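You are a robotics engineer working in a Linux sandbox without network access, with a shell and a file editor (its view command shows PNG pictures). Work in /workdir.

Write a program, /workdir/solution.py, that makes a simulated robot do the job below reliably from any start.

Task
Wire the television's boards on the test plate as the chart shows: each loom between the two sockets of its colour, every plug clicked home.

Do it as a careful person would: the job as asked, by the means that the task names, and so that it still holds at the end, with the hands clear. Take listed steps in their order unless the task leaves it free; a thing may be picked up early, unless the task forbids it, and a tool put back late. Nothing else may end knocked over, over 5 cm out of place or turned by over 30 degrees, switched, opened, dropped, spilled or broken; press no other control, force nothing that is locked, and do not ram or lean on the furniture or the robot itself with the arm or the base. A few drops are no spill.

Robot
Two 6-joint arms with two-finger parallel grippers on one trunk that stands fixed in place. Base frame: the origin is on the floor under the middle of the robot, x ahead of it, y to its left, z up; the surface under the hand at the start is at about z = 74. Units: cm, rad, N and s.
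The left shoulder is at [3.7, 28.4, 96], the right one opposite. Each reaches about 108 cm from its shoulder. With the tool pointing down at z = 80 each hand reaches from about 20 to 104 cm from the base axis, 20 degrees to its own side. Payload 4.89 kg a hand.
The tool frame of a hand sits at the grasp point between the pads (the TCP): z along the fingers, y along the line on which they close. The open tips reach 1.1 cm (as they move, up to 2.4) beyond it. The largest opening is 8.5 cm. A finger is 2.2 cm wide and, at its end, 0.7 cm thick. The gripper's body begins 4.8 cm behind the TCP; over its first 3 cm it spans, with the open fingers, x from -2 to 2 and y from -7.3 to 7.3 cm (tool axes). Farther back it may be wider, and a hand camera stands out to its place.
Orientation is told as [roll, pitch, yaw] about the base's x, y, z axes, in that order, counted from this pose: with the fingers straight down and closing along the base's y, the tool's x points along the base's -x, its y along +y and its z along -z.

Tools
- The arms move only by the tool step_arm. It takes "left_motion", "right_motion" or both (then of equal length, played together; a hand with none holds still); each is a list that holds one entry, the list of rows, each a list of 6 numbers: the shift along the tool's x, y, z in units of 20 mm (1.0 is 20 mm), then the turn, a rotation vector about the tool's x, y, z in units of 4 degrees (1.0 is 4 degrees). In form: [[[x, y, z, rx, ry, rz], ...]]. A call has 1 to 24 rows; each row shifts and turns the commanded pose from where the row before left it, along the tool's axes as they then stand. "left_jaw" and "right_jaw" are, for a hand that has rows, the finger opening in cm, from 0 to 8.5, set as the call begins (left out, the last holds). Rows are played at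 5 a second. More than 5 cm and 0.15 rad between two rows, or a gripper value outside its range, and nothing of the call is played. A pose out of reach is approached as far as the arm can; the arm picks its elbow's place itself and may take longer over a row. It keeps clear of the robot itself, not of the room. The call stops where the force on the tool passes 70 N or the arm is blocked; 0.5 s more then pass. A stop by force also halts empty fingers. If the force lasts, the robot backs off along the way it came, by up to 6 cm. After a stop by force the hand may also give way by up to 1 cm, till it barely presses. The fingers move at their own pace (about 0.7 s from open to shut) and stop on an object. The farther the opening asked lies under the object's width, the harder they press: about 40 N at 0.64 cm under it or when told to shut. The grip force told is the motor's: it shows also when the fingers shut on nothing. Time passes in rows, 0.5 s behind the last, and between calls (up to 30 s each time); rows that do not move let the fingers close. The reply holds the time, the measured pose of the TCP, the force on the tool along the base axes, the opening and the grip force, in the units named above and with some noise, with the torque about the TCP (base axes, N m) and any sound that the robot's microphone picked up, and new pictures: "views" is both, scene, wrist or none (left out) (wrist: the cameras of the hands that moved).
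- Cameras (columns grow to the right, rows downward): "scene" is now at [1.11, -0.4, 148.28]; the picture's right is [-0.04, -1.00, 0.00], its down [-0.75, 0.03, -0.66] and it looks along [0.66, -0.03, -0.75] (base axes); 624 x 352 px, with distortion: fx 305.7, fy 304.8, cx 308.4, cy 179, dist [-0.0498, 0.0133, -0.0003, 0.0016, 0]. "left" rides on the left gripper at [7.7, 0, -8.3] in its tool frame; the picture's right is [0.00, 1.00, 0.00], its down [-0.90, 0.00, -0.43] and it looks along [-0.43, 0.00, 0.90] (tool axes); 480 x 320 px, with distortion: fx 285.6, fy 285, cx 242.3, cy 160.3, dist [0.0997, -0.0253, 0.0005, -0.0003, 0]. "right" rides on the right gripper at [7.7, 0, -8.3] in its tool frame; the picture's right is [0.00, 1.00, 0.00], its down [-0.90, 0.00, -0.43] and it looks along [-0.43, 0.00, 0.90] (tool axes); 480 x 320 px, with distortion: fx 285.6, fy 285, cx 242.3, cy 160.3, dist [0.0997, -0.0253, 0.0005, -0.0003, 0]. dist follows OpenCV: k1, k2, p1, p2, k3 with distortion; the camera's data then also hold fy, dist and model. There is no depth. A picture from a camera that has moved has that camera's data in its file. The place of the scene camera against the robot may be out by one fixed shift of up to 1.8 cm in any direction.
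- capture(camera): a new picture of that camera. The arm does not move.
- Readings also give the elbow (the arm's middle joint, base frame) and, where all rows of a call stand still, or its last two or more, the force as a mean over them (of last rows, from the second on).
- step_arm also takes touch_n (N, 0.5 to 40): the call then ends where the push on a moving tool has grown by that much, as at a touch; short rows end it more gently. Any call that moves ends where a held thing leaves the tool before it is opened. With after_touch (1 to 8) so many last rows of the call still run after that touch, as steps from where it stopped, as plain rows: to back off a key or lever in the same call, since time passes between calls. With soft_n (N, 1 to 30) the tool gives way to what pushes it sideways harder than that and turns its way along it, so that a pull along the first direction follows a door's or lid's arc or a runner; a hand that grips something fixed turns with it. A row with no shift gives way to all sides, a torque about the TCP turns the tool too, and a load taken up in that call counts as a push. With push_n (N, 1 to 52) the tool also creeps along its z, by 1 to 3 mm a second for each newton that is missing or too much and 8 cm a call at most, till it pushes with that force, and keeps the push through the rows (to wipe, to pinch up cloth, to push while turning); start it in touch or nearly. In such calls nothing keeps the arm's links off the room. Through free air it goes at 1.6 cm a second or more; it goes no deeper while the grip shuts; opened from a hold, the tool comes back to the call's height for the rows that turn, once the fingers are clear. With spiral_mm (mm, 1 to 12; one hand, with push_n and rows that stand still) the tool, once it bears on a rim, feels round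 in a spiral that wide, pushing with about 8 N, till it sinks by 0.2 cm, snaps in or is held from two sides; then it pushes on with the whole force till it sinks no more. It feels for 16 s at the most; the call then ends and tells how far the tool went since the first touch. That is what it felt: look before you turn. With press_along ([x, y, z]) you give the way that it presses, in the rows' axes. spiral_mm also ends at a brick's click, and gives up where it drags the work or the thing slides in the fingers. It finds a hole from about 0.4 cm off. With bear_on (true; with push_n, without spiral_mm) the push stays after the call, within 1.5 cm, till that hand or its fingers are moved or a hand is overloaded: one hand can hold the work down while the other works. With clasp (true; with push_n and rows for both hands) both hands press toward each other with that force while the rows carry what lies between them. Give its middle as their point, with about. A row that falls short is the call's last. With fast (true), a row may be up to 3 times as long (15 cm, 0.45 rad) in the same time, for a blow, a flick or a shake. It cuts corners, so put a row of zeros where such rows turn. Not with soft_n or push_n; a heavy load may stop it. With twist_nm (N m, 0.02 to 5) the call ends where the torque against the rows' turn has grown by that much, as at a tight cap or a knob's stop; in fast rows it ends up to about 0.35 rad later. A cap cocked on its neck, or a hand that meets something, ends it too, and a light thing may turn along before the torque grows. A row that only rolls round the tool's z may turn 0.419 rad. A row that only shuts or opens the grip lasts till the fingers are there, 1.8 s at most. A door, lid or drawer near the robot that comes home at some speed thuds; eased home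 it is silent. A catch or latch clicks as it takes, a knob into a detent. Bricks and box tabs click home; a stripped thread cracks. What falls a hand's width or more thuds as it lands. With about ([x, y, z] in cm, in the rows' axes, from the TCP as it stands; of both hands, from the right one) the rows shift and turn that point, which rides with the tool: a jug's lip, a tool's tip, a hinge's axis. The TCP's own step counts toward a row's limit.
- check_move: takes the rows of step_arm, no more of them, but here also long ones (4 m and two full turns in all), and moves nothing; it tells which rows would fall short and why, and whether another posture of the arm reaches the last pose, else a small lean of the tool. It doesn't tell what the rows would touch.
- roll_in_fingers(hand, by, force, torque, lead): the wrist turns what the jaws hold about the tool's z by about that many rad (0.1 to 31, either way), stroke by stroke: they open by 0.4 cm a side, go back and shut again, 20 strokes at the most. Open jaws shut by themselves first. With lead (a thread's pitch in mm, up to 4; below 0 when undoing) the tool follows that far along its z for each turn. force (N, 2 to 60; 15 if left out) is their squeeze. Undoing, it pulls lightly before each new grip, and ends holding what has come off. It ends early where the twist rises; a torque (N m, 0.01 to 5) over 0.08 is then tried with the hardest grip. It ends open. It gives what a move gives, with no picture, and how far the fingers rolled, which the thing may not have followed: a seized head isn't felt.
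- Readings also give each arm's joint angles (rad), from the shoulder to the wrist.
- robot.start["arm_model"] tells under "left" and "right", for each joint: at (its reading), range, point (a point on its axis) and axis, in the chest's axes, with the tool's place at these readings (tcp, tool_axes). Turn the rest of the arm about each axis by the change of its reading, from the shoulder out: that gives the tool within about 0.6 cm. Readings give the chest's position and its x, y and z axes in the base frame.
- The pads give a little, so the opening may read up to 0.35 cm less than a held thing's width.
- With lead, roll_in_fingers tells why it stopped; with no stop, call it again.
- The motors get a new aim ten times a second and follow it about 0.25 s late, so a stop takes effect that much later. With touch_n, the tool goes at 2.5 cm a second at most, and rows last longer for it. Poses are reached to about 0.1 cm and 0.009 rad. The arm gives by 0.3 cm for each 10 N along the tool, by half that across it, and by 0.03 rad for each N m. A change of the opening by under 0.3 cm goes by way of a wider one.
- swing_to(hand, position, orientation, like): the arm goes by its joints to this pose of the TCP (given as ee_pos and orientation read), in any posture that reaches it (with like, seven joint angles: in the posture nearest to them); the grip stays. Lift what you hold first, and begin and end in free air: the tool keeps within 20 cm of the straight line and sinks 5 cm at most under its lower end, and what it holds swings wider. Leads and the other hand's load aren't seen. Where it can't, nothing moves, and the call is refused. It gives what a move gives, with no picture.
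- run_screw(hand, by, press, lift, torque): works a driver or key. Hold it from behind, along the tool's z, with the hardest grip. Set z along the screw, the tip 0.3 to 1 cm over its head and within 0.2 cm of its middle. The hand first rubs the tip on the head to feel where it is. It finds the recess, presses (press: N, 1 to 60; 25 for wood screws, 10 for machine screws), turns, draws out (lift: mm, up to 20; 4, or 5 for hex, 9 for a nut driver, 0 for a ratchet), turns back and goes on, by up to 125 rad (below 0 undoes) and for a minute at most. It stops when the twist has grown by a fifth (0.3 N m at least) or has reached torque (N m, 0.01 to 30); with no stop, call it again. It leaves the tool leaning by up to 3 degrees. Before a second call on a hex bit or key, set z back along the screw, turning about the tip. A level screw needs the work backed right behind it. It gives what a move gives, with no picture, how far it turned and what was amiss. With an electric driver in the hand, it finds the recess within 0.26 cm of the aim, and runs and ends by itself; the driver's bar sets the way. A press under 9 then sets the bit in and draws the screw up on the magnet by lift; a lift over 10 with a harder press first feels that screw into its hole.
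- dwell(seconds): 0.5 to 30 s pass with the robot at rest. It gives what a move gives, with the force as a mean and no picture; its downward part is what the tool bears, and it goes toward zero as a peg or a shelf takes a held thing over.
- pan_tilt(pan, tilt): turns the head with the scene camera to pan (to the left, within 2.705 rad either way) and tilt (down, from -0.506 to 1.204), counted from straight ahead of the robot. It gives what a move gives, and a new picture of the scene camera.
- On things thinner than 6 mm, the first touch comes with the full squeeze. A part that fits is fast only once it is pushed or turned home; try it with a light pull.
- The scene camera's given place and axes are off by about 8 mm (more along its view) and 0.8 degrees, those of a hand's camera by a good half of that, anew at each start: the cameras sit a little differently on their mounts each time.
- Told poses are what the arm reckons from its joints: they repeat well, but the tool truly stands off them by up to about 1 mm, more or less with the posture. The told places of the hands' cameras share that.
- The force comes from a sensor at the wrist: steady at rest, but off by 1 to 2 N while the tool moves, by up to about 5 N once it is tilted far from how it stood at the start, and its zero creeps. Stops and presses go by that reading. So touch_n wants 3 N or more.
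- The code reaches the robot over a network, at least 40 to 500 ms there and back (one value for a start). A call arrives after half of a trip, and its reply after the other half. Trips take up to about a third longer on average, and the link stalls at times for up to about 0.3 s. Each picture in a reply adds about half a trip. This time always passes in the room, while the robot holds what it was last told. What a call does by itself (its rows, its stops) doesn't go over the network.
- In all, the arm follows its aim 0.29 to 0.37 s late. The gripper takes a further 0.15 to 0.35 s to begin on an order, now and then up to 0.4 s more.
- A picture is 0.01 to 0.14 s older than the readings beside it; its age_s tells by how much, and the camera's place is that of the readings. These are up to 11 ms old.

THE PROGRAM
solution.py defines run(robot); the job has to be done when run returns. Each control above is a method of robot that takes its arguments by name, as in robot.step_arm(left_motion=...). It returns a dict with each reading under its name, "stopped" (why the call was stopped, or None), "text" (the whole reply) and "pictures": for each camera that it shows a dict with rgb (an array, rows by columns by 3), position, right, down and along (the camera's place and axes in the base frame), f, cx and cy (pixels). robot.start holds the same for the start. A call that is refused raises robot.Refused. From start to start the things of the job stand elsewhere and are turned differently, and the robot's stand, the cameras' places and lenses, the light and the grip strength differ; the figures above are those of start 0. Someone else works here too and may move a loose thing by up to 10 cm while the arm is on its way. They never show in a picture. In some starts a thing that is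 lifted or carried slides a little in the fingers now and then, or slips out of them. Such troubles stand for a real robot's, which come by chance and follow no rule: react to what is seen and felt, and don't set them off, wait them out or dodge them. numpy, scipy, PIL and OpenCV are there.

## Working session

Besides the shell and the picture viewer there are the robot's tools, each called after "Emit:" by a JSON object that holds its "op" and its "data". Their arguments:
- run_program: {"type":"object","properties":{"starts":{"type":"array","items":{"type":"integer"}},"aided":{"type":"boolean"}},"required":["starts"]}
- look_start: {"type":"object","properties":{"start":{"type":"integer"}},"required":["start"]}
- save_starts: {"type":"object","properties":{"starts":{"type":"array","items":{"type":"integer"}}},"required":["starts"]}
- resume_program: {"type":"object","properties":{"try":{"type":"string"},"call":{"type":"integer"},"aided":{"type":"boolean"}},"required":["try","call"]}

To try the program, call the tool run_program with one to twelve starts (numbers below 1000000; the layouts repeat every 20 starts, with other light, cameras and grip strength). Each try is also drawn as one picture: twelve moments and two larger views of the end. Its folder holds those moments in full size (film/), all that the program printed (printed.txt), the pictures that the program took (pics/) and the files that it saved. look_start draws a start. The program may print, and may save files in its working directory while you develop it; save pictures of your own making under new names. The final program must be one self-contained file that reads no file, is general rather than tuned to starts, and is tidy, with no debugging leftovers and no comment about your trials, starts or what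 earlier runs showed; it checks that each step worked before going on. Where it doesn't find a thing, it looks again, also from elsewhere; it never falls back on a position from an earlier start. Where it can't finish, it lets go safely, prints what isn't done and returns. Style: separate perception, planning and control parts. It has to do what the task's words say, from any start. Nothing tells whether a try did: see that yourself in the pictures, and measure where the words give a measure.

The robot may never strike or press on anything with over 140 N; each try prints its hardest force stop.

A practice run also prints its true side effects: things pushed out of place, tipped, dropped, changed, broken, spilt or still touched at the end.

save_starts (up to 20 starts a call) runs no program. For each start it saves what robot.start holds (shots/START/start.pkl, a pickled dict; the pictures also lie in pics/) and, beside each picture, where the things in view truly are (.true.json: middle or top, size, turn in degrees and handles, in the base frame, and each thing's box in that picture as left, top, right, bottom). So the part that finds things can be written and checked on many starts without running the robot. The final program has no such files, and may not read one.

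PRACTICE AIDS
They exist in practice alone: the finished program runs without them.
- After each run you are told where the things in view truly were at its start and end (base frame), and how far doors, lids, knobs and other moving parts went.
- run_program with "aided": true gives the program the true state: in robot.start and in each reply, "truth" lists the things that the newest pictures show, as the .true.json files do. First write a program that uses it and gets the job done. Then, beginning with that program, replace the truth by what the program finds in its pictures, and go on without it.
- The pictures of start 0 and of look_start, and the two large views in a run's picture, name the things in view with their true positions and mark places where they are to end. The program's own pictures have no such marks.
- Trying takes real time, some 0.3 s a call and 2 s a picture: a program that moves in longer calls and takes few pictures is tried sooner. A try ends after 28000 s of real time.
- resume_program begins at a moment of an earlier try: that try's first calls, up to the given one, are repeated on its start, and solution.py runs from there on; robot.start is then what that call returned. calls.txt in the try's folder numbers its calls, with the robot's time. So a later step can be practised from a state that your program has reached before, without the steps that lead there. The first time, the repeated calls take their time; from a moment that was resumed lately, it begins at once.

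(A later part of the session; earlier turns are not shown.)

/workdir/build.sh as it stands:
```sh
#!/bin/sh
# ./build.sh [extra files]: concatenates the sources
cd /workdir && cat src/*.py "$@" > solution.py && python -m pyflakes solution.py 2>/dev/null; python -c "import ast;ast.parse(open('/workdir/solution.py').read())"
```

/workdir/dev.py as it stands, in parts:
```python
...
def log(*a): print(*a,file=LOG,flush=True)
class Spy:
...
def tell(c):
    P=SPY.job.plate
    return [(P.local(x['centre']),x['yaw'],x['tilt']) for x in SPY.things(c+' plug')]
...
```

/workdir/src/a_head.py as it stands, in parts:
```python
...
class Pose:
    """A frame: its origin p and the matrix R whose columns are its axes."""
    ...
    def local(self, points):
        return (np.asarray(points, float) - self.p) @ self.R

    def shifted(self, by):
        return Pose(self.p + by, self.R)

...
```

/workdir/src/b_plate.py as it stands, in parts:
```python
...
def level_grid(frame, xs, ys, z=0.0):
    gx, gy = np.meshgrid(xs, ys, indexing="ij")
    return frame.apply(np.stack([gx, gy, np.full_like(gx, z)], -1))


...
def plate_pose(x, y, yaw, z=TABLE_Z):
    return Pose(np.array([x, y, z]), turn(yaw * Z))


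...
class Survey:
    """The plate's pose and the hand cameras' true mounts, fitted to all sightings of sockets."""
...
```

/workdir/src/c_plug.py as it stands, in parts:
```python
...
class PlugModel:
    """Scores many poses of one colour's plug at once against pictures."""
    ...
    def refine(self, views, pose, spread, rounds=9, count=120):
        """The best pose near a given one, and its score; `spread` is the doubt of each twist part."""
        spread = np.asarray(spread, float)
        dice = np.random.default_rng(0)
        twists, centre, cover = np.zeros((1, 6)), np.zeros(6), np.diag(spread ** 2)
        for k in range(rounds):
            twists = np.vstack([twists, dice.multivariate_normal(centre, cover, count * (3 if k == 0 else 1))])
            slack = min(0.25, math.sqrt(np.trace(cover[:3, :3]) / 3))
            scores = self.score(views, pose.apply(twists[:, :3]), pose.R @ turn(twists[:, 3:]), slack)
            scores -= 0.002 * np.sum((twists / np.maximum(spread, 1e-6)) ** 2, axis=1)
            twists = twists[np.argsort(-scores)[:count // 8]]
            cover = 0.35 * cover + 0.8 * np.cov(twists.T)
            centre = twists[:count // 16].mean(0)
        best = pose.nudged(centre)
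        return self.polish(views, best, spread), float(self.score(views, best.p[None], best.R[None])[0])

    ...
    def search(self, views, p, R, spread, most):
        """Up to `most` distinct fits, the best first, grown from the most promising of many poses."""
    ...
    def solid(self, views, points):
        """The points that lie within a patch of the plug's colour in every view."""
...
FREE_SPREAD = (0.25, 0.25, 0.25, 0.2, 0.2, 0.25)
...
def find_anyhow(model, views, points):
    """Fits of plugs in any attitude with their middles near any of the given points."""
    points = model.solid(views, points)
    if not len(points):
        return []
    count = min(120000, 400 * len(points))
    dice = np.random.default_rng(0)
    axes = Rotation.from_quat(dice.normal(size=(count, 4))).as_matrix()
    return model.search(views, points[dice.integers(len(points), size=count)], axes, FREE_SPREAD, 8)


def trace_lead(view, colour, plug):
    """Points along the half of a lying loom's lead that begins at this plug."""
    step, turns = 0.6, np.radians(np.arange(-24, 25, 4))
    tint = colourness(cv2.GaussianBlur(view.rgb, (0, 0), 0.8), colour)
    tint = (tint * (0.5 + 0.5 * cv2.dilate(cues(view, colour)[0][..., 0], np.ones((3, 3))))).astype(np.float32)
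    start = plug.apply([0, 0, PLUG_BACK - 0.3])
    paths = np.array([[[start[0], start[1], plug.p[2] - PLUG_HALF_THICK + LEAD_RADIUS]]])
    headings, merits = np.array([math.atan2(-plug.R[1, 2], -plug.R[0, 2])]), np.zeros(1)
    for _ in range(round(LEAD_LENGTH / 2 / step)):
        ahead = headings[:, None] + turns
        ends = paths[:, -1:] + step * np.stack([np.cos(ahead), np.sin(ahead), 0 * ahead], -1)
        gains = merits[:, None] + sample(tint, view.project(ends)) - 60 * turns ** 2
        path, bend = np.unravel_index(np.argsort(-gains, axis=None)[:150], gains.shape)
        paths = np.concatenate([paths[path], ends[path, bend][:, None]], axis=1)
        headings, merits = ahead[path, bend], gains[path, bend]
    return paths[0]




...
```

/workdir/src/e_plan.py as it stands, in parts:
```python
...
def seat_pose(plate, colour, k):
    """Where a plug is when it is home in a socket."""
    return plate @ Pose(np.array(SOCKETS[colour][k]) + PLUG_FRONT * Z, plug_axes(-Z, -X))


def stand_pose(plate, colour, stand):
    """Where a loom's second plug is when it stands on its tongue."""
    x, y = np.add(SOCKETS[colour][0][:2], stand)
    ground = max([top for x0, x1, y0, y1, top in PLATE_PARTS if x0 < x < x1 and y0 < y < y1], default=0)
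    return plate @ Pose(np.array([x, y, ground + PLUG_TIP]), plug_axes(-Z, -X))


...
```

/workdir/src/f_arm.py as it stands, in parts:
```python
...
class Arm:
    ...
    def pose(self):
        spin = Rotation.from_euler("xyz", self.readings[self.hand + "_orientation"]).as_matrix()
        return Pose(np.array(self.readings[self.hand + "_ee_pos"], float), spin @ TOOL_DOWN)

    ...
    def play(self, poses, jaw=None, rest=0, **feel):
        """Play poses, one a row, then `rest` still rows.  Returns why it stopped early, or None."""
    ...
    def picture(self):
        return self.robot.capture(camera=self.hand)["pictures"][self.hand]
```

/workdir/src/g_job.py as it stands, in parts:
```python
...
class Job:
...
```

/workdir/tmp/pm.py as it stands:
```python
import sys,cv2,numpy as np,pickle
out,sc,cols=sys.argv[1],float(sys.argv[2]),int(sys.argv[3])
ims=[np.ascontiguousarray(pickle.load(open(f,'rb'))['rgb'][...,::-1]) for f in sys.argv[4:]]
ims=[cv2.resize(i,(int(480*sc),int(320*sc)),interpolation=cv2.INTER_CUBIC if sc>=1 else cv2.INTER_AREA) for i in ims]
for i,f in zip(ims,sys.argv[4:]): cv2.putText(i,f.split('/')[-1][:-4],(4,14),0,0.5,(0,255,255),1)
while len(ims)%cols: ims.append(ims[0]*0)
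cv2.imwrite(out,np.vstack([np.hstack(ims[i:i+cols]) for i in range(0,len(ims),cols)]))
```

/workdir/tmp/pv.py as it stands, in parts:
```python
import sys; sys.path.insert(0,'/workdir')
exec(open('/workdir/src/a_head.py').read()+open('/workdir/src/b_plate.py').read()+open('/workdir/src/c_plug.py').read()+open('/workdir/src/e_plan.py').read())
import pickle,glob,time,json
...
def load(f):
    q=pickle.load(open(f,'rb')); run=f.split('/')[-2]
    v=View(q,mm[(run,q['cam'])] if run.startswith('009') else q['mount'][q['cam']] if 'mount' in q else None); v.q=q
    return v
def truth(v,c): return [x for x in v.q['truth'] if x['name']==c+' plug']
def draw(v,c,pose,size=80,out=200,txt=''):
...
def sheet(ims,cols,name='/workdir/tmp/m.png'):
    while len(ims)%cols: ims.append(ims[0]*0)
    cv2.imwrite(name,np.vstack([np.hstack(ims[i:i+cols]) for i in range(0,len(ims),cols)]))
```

Emit:
{"op": "resume_program", "data": {"try": "016_start0", "call": 101, "aided": true}}

```text
start 0: the program ran to its end; ended at 207 s after 5 calls; force stops 0; side effects: none; picture: runs/019_start0/film.png
truly, at the start (base frame, cm): red loom middle [61.7, 23.3, 74.3]; red plug middle [61.9, 14.7, 74.5], turned -59.0 degrees; red plug middle [66.3, 16.0, 74.5], turned -121.0 degrees; yellow loom middle [75.0, 21.7, 74.3]; yellow plug middle [74.2, 13.1, 74.5], turned 69.0 degrees; yellow plug middle [78.7, 13.9, 74.5], turned 116.0 degrees; blue loom middle [70.9, -42.6, 74.3]; blue plug middle [68.6, -34.3, 74.5], turned 84.0 degrees; blue plug middle [73.2, -34.3, 74.5], turned 102.0 degrees; green loom middle [60.2, -30.0, 75.0]; green plug middle [53.9, -24.5, 74.5], turned 149.0 degrees; green plug middle [57.7, -21.9, 74.5], turned 164.0 degrees; orange loom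 middle [86.3, -47.6, 74.3]; orange plug middle [82.0, -40.2, 74.5], turned 26.0 degrees; orange plug middle [86.4, -39.0, 74.5], turned -101.0 degrees; screen cloth middle [85.9, 42.8, 75.3], its own corners [[74.1, 32.4, 74.1], [95.2, 32.4, 74.1], [96.9, 52.1, 74.4], [75.1, 52.6, 74.2]], 43% lying open
truly, at the end (base frame, cm): red loom middle [61.7, 23.3, 74.3]; red plug middle [61.9, 14.7, 74.5], turned -59.0 degrees; red plug middle [66.3, 16.0, 74.5], turned -121.0 degrees; yellow loom middle [75.0, 21.7, 74.3]; yellow plug middle [74.2, 13.1, 74.5], turned 69.0 degrees; yellow plug middle [78.7, 13.9, 74.5], turned 116.0 degrees; blue loom middle [74.1, -12.2, 84.6]; blue plug middle [78.5, -11.5, 77.3], turned 180.0 degrees; blue plug middle [71.0, -16.5, 77.3], turned -179.0 degrees; green loom middle [78.0, -24.4, 85.0]; green plug middle [78.4, -29.0, 76.8], turned 179.0 degrees; green plug middle [79.1, -20.0, 77.3], turned -179.0 degrees; orange loom middle [86.3, -47.6, 74.3]; orange plug middle [82.0, -40.2, 74.5], turned 26.0 degrees; orange plug middle [86.4, -39.0, 74.5], turned -101.0 degrees; wiring chart middle [101.7, -21.3, 87.3], turned -91.0 degrees
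```

```bash
cd /workdir && R=runs/019_start0; cut -c1-260 $R/log.txt; python tmp/pm.py tmp/m.png 1.2 2 $R/p*.pkl
```

```text
g [-1.68 -8.46 12.65] [ 1.6 -0.7  1. ] [(array([ 4.94, -0.57,  3.35]), 180.0, 2), (array([-2.56, -5.57,  3.35]), -179.0, 2)] [(array([  4.84, -18.07,   2.85]), 179.0, 13), (array([ 5.54, -9.07,  3.35]), -179.0, 4)]
```

View /workdir/tmp/m.png

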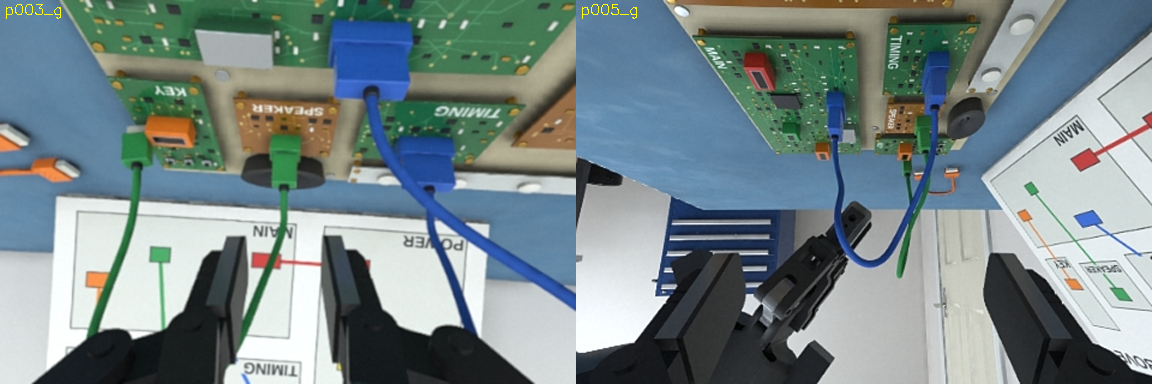

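```bash
cd /workdir && python - <<'EOF'
s=open('src/c_plug.py').read()
old=s[s.index("    count = min(120000"):s.index("def trace_lead")]
new='''    dice = np.random.default_rng(0)
    axes = Rotation.from_quat(dice.normal(size=(min(150000, 600 * len(points)), 4))).as_matrix()
    axes = axes[axes[:, 2, 2] < 0.25]
    fits = model.search(views, points[dice.integers(len(points), size=len(axes))], axes, FREE_SPREAD, 8)
    return [(plug, score) for plug, score in fits if plug.R[2, 2] < 0.45]


'''
s=s.replace(old,new).replace('"""Fits of plugs in any attitude with their middles near any of the given points."""','"""Fits of plugs that stand, lean or lie with their middles near any of the given points."""')
open('src/c_plug.py','w').write(s)
EOF
cat > tmp/t13.py <<'EOF'
exec(open('/workdir/tmp/pv.py').read())
R=sys.argv[1]; ims=[]
C={'b':'blue','g':'green','o':'orange','y':'yellow','r':'red'}
for grp in sys.argv[2:]:
    vs=[load(glob.glob(f'{R}/p{int(n):03d}*.pkl')[0]) for n in grp.split(',')]; q=vs[-1].q; c=C[q['tag'][0]]
    P=Pose(*q['plate']); cen=stand_pose(P,c,q['stand'][c]).p; steps=np.arange(-9,9,.3)
    pts=np.vstack([level_grid(Pose(np.append(cen[:2],P.p[2]),np.eye(3)),steps,steps,z).reshape(-1,3) for z in np.arange(.5,6.5,.3)])
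    taken=[seat_pose(P,c,k).p-l*Z for k in (0,1) for l in (.7,1.3)]+[seat_pose(P,*s).p for s in q['home']]
    pts=pts[cKDTree(taken).query(pts)[0]>.9]; m=PlugModel(c); t=time.time(); n=len(m.solid(vs,pts))
    f=find_anyhow(m,vs,pts); T=[x for x in truth(vs[-1],c) if np.linalg.norm(x['centre']-seat_pose(P,c,0).p)>1]
    print(grp,n,'%.1fs'%(time.time()-t),[(P.local(x['centre']),x['tilt']) for x in T],[('%.2f'%s,P.local(p.p),p.R[:,2]) for p,s in f[:2]])
    for v in vs[-2:]: ims.append(draw(v,c,f[0][0] if f else Pose(np.array(T[0]['centre']),np.eye(3)),80,160,grp))
sheet(ims,8)
EOF
python tmp/t13.py runs/016_start0 47,50 53,56 59,62 65,68 106,109 109,112 112,115 115,118 106,109,112 121,124 124,127 130,133 145,148 148,151 151,154 154,157 
```

```text
47,50 1313 1.1s [(array([5.35, 8.53, 2.05]), 6)] [('0.60', array([5.26, 8.52, 2.12]), array([-0.14, -0.  , -0.99])), ('0.49', array([4.97, 0.27, 3.  ]), array([ 0.67,  0.75, -0.01]))]
53,56 1301 1.0s [(array([5.35, 8.53, 2.05]), 6)] [('0.58', array([5.18, 8.58, 2.17]), array([-0.15,  0.02, -0.99])), ('0.50', array([ 4.12, -0.41,  2.52]), array([-0.69, -0.01, -0.72]))]
59,62 1292 1.1s [(array([5.35, 8.53, 2.05]), 6)] [('0.60', array([5.33, 8.56, 2.1 ]), array([-0.1 ,  0.01, -0.99])), ('0.50', array([ 3.92, -0.5 ,  2.72]), array([-0.73, -0.04, -0.68]))]
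65,68 1304 1.0s [(array([5.35, 8.53, 2.05]), 6)] [('0.61', array([5.38, 8.58, 2.08]), array([-0.09,  0.01, -1.  ])), ('0.48', array([5.03, 0.29, 3.11]), array([0.57, 0.8 , 0.18]))]
106,109 1027 1.2s [(array([ 11.73, -19.97,   1.05]), 58)] [('0.52', array([ 4.85, -9.05,  2.44]), array([-0.36, -0.11, -0.93])), ('0.50', array([  7.79, -18.04,   1.7 ]), array([-0.08, -0.94, -0.33]))]
109,112 1526 1.1s [(array([ 11.73, -19.97,   1.05]), 58)] [('0.60', array([ 11.6 , -19.8 ,   1.12]), array([ 0.79, -0.25, -0.56])), ('0.48', array([ 5.33, -9.15,  4.01]), array([0.03, 0.97, 0.24]))]
112,115 1167 1.1s [(array([ 11.73, -19.97,   1.05]), 58)] [('0.48', array([ 5.42, -8.92,  3.69]), array([0.39, 0.92, 0.01])), ('0.46', array([ -3.37, -14.19,   3.86]), array([0.99, 0.13, 0.03]))]
115,118 806 1.1s [(array([ 11.73, -19.97,   1.05]), 58)] [('0.45', array([ -1.5 , -17.43,   1.19]), array([0.98, 0.04, 0.21])), ('0.44', array([ 5.01, -8.57,  3.62]), array([-0.43,  0.86,  0.27]))]
106,109,112 534 1.5s [(array([ 11.73, -19.97,   1.05]), 58)] [('0.45', array([ 5.47, -8.89,  3.66]), array([ 0.35,  0.93, -0.06])), ('0.45', array([ 5.55, -8.94,  1.89]), array([ 0.1 ,  0.11, -0.99]))]
121,124 1069 1.2s [(array([ 11.74, -19.87,   0.95]), 57)] [('0.46', array([ -2.18, -13.58,   2.02]), array([ 0.26,  0.91, -0.33])), ('0.46', array([ 4.8 , -8.99,  2.41]), array([-0.65, -0.05, -0.76]))]
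124,127 1423 1.1s [(array([ 11.74, -19.87,   0.95]), 57)] [('0.62', array([ 11.52, -19.81,   1.17]), array([ 0.79, -0.24, -0.57])), ('0.50', array([ 5.48, -8.85,  3.76]), array([0.38, 0.92, 0.05]))]
130,133 809 1.1s [(array([ 11.64, -19.87,   0.95]), 57)] [('0.44', array([ -2.42, -13.7 ,   2.2 ]), array([ 0.14,  0.98, -0.14])), ('0.44', array([  1.61, -17.39,   1.19]), array([-0.93,  0.04, -0.38]))]
145,148 1659 1.1s [(array([  8.64, -19.57,   1.25]), 50)] [('0.48', array([ 4.79, -9.11,  2.45]), array([-0.72,  0.11, -0.69])), ('0.48', array([  8.62, -18.66,   1.22]), array([ 0.43,  0.9 , -0.12]))]
148,151 1783 1.1s [(array([  8.64, -19.57,   1.25]), 50)] [('0.56', array([  8.64, -19.36,   1.32]), array([ 0.72, -0.21, -0.66])), ('0.48', array([ 5.45, -9.49,  2.13]), array([ 0.01, -0.45, -0.89]))]
151,154 1573 1.1s [(array([  8.34, -19.47,   1.25]), 55)] [('0.55', array([  8.91, -18.85,   0.83]), array([ 0.72, -0.3 , -0.63])), ('0.45', array([ -3.47, -13.77,   3.21]), array([0.95, 0.26, 0.14]))]
154,157 1360 1.0s [(array([  8.24, -19.47,   1.25]), 46)] [('0.50', array([  6.87, -16.05,   2.3 ]), array([ 0.84,  0.23, -0.5 ])), ('0.45', array([ -1.47, -17.39,   1.18]), array([0.97, 0.05, 0.22]))]
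```

View /workdir/tmp/m.png

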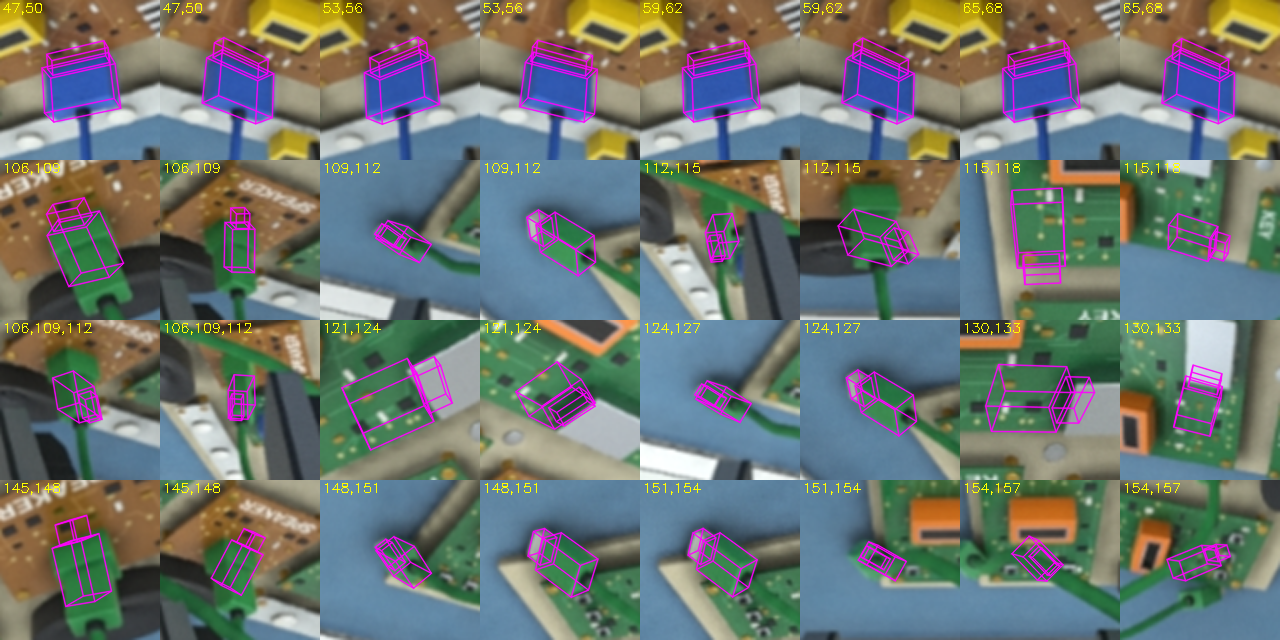

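```bash
cd /workdir && cat > tmp/x1.py <<'EOF'
def run(robot):
    global SPY
    SPY=robot=Spy(robot); job=Job(robot)
    job.survey=Survey(plate_pose(73.56,-10.93,0,73.95)); P=job.plate
    L,R=job.arms['left'],job.arms['right']; R.jaw=0
    def pic(t):
        robot.tag=t; R.picture(); log(t,P.local(R.pose.p),R.force,tell('green')[-1:])
    z0=R.aim
    for k in range(1,14):
        R.play([z0.shifted(0.08*k*Z)],rest=4); log('up %.2f'%(0.08*k),P.local(R.pose.p),R.force,R.heard)
        if R.heard: break
    pic('out'); z1=R.aim
    for k in range(1,14):
        R.play([z1.shifted(-0.08*k*Z)],rest=4); log('down %.2f'%(0.08*k),P.local(R.pose.p),R.force,R.heard)
        if k==5: pic('mid')
        if R.heard: break
    pic('in')
EOF
./build.sh dev.py tmp/x1.py
```

```text
(no output)
```

Emit:
{"op": "resume_program", "data": {"try": "016_start0", "call": 101, "aided": true}}

```text
start 0: the program ran to its end; ended at 234 s after 24 calls; force stops 0; side effects: green loom b is still touched; picture: runs/020_start0/film.png
truly, at the start (base frame, cm): red loom middle [61.7, 23.3, 74.3]; red plug middle [61.9, 14.7, 74.5], turned -59.0 degrees; red plug middle [66.3, 16.0, 74.5], turned -121.0 degrees; yellow loom middle [75.0, 21.7, 74.3]; yellow plug middle [74.2, 13.1, 74.5], turned 69.0 degrees; yellow plug middle [78.7, 13.9, 74.5], turned 116.0 degrees; blue loom middle [70.9, -42.6, 74.3]; blue plug middle [68.6, -34.3, 74.5], turned 84.0 degrees; blue plug middle [73.2, -34.3, 74.5], turned 102.0 degrees; green loom middle [60.2, -30.0, 75.0]; green plug middle [53.9, -24.5, 74.5], turned 149.0 degrees; green plug middle [57.7, -21.9, 74.5], turned 164.0 degrees; orange loom middle [86.3, -47.6, 74.3]; orange plug middle [82.0, -40.2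, 74.5], turned 26.0 degrees; orange plug middle [86.4, -39.0, 74.5], turned -101.0 degrees; screen cloth middle [85.9, 42.8, 75.3], its own corners [[74.1, 32.4, 74.1], [95.2, 32.4, 74.1], [96.9, 52.1, 74.4], [75.1, 52.6, 74.2]], 43% lying open
truly, at the end (base frame, cm): red loom middle [61.7, 23.3, 74.3]; red plug middle [61.9, 14.7, 74.5], turned -59.0 degrees; red plug middle [66.3, 16.0, 74.5], turned -121.0 degrees; yellow loom middle [75.0, 21.7, 74.3]; yellow plug middle [74.2, 13.1, 74.5], turned 69.0 degrees; yellow plug middle [78.7, 13.9, 74.5], turned 116.0 degrees; blue loom middle [74.1, -12.2, 84.6]; blue plug middle [78.5, -11.5, 77.3], turned 180.0 degrees; blue plug middle [71.0, -16.5, 77.3], turned -179.0 degrees; green loom middle [78.2, -24.4, 85.2]; green plug middle [78.5, -29.0, 76.8], turned 178.0 degrees; green plug middle [79.1, -19.9, 77.6], turned -180.0 degrees; orange plug middle [86.4, -39.0, 74.5], turned -101.0 degrees; wiring chart middle [101.7, -21.3, 87.3], turned -91.0 degrees
```

```bash
cd /workdir && R=runs/020_start0; cut -c1-200 $R/log.txt
```

```text
up 0.08 [ 3.73 -8.86  5.56] [-0.7 -0.8  2.3] 
up 0.16 [ 3.74 -8.86  5.57] [-0.7 -0.7 -0.2] 
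up 0.24 [ 3.75 -8.86  5.59] [ 0.4 -0.4 -5.5] 
up 0.32 [ 3.75 -8.86  5.6 ] [-0.3 -0.3 -5.5] 
up 0.40 [ 3.77 -8.85  5.63] [-2.1 -0.1 -7.3] 
up 0.48 [ 3.78 -8.87  5.77] [-0.1  0.2 -7.5] 
up 0.56 [ 3.76 -8.87  5.86] [-0.4  0.3 -6.7] 
      [8] ['heard: pop']
up 0.64 [ 3.79 -8.86  6.33] [-1.7  0.   0.8] heard: pop
out [ 3.79 -8.86  6.33] [-1.7  0.   0.8] [(array([ 5.54, -8.97,  4.15]), -180.0, 6)]
down 0.08 [ 3.79 -8.86  6.32] [-2.2 -0.4  2.3] 
down 0.16 [ 3.79 -8.86  6.32] [-1.8 -0.1  2.3] 
down 0.24 [ 3.79 -8.86  6.23] [-2.4 -0.2  2.7] 
down 0.32 [ 3.77 -8.85  6.19] [-2.7 -0.5  3.3] 
down 0.40 [ 3.77 -8.85  6.16] [-2.7 -0.7  4.2] 
mid [ 3.77 -8.85  6.16] [-2.7 -0.7  4.2] [(array([ 5.54, -8.97,  3.95]), -180.0, 6)]
down 0.48 [ 3.76 -8.85  6.09] [-3.4 -0.3  5.6] 
down 0.56 [ 3.76 -8.85  6.09] [-3.1 -0.3  5.8] 
down 0.64 [ 3.76 -8.84  6.04] [-3.8 -0.9  6.8] 
down 0.72 [ 3.75 -8.82  6.06] [-3.8 -1.1  7.1] 
down 0.80 [ 3.78 -8.82  5.98] [-4.1 -0.4  8. ] 
down 0.88 [ 3.78 -8.81  5.96] [-4.  -0.9  8.4] 
down 0.96 [ 3.78 -8.81  5.95] [-3.9 -0.7  8.6] 
down 1.04 [ 3.78 -8.81  5.89] [-4.6 -1.   9.9] 
in [ 3.78 -8.81  5.89] [-4.6 -1.   9.9] [(array([ 5.54, -8.97,  3.65]), -180.0, 6)]
```

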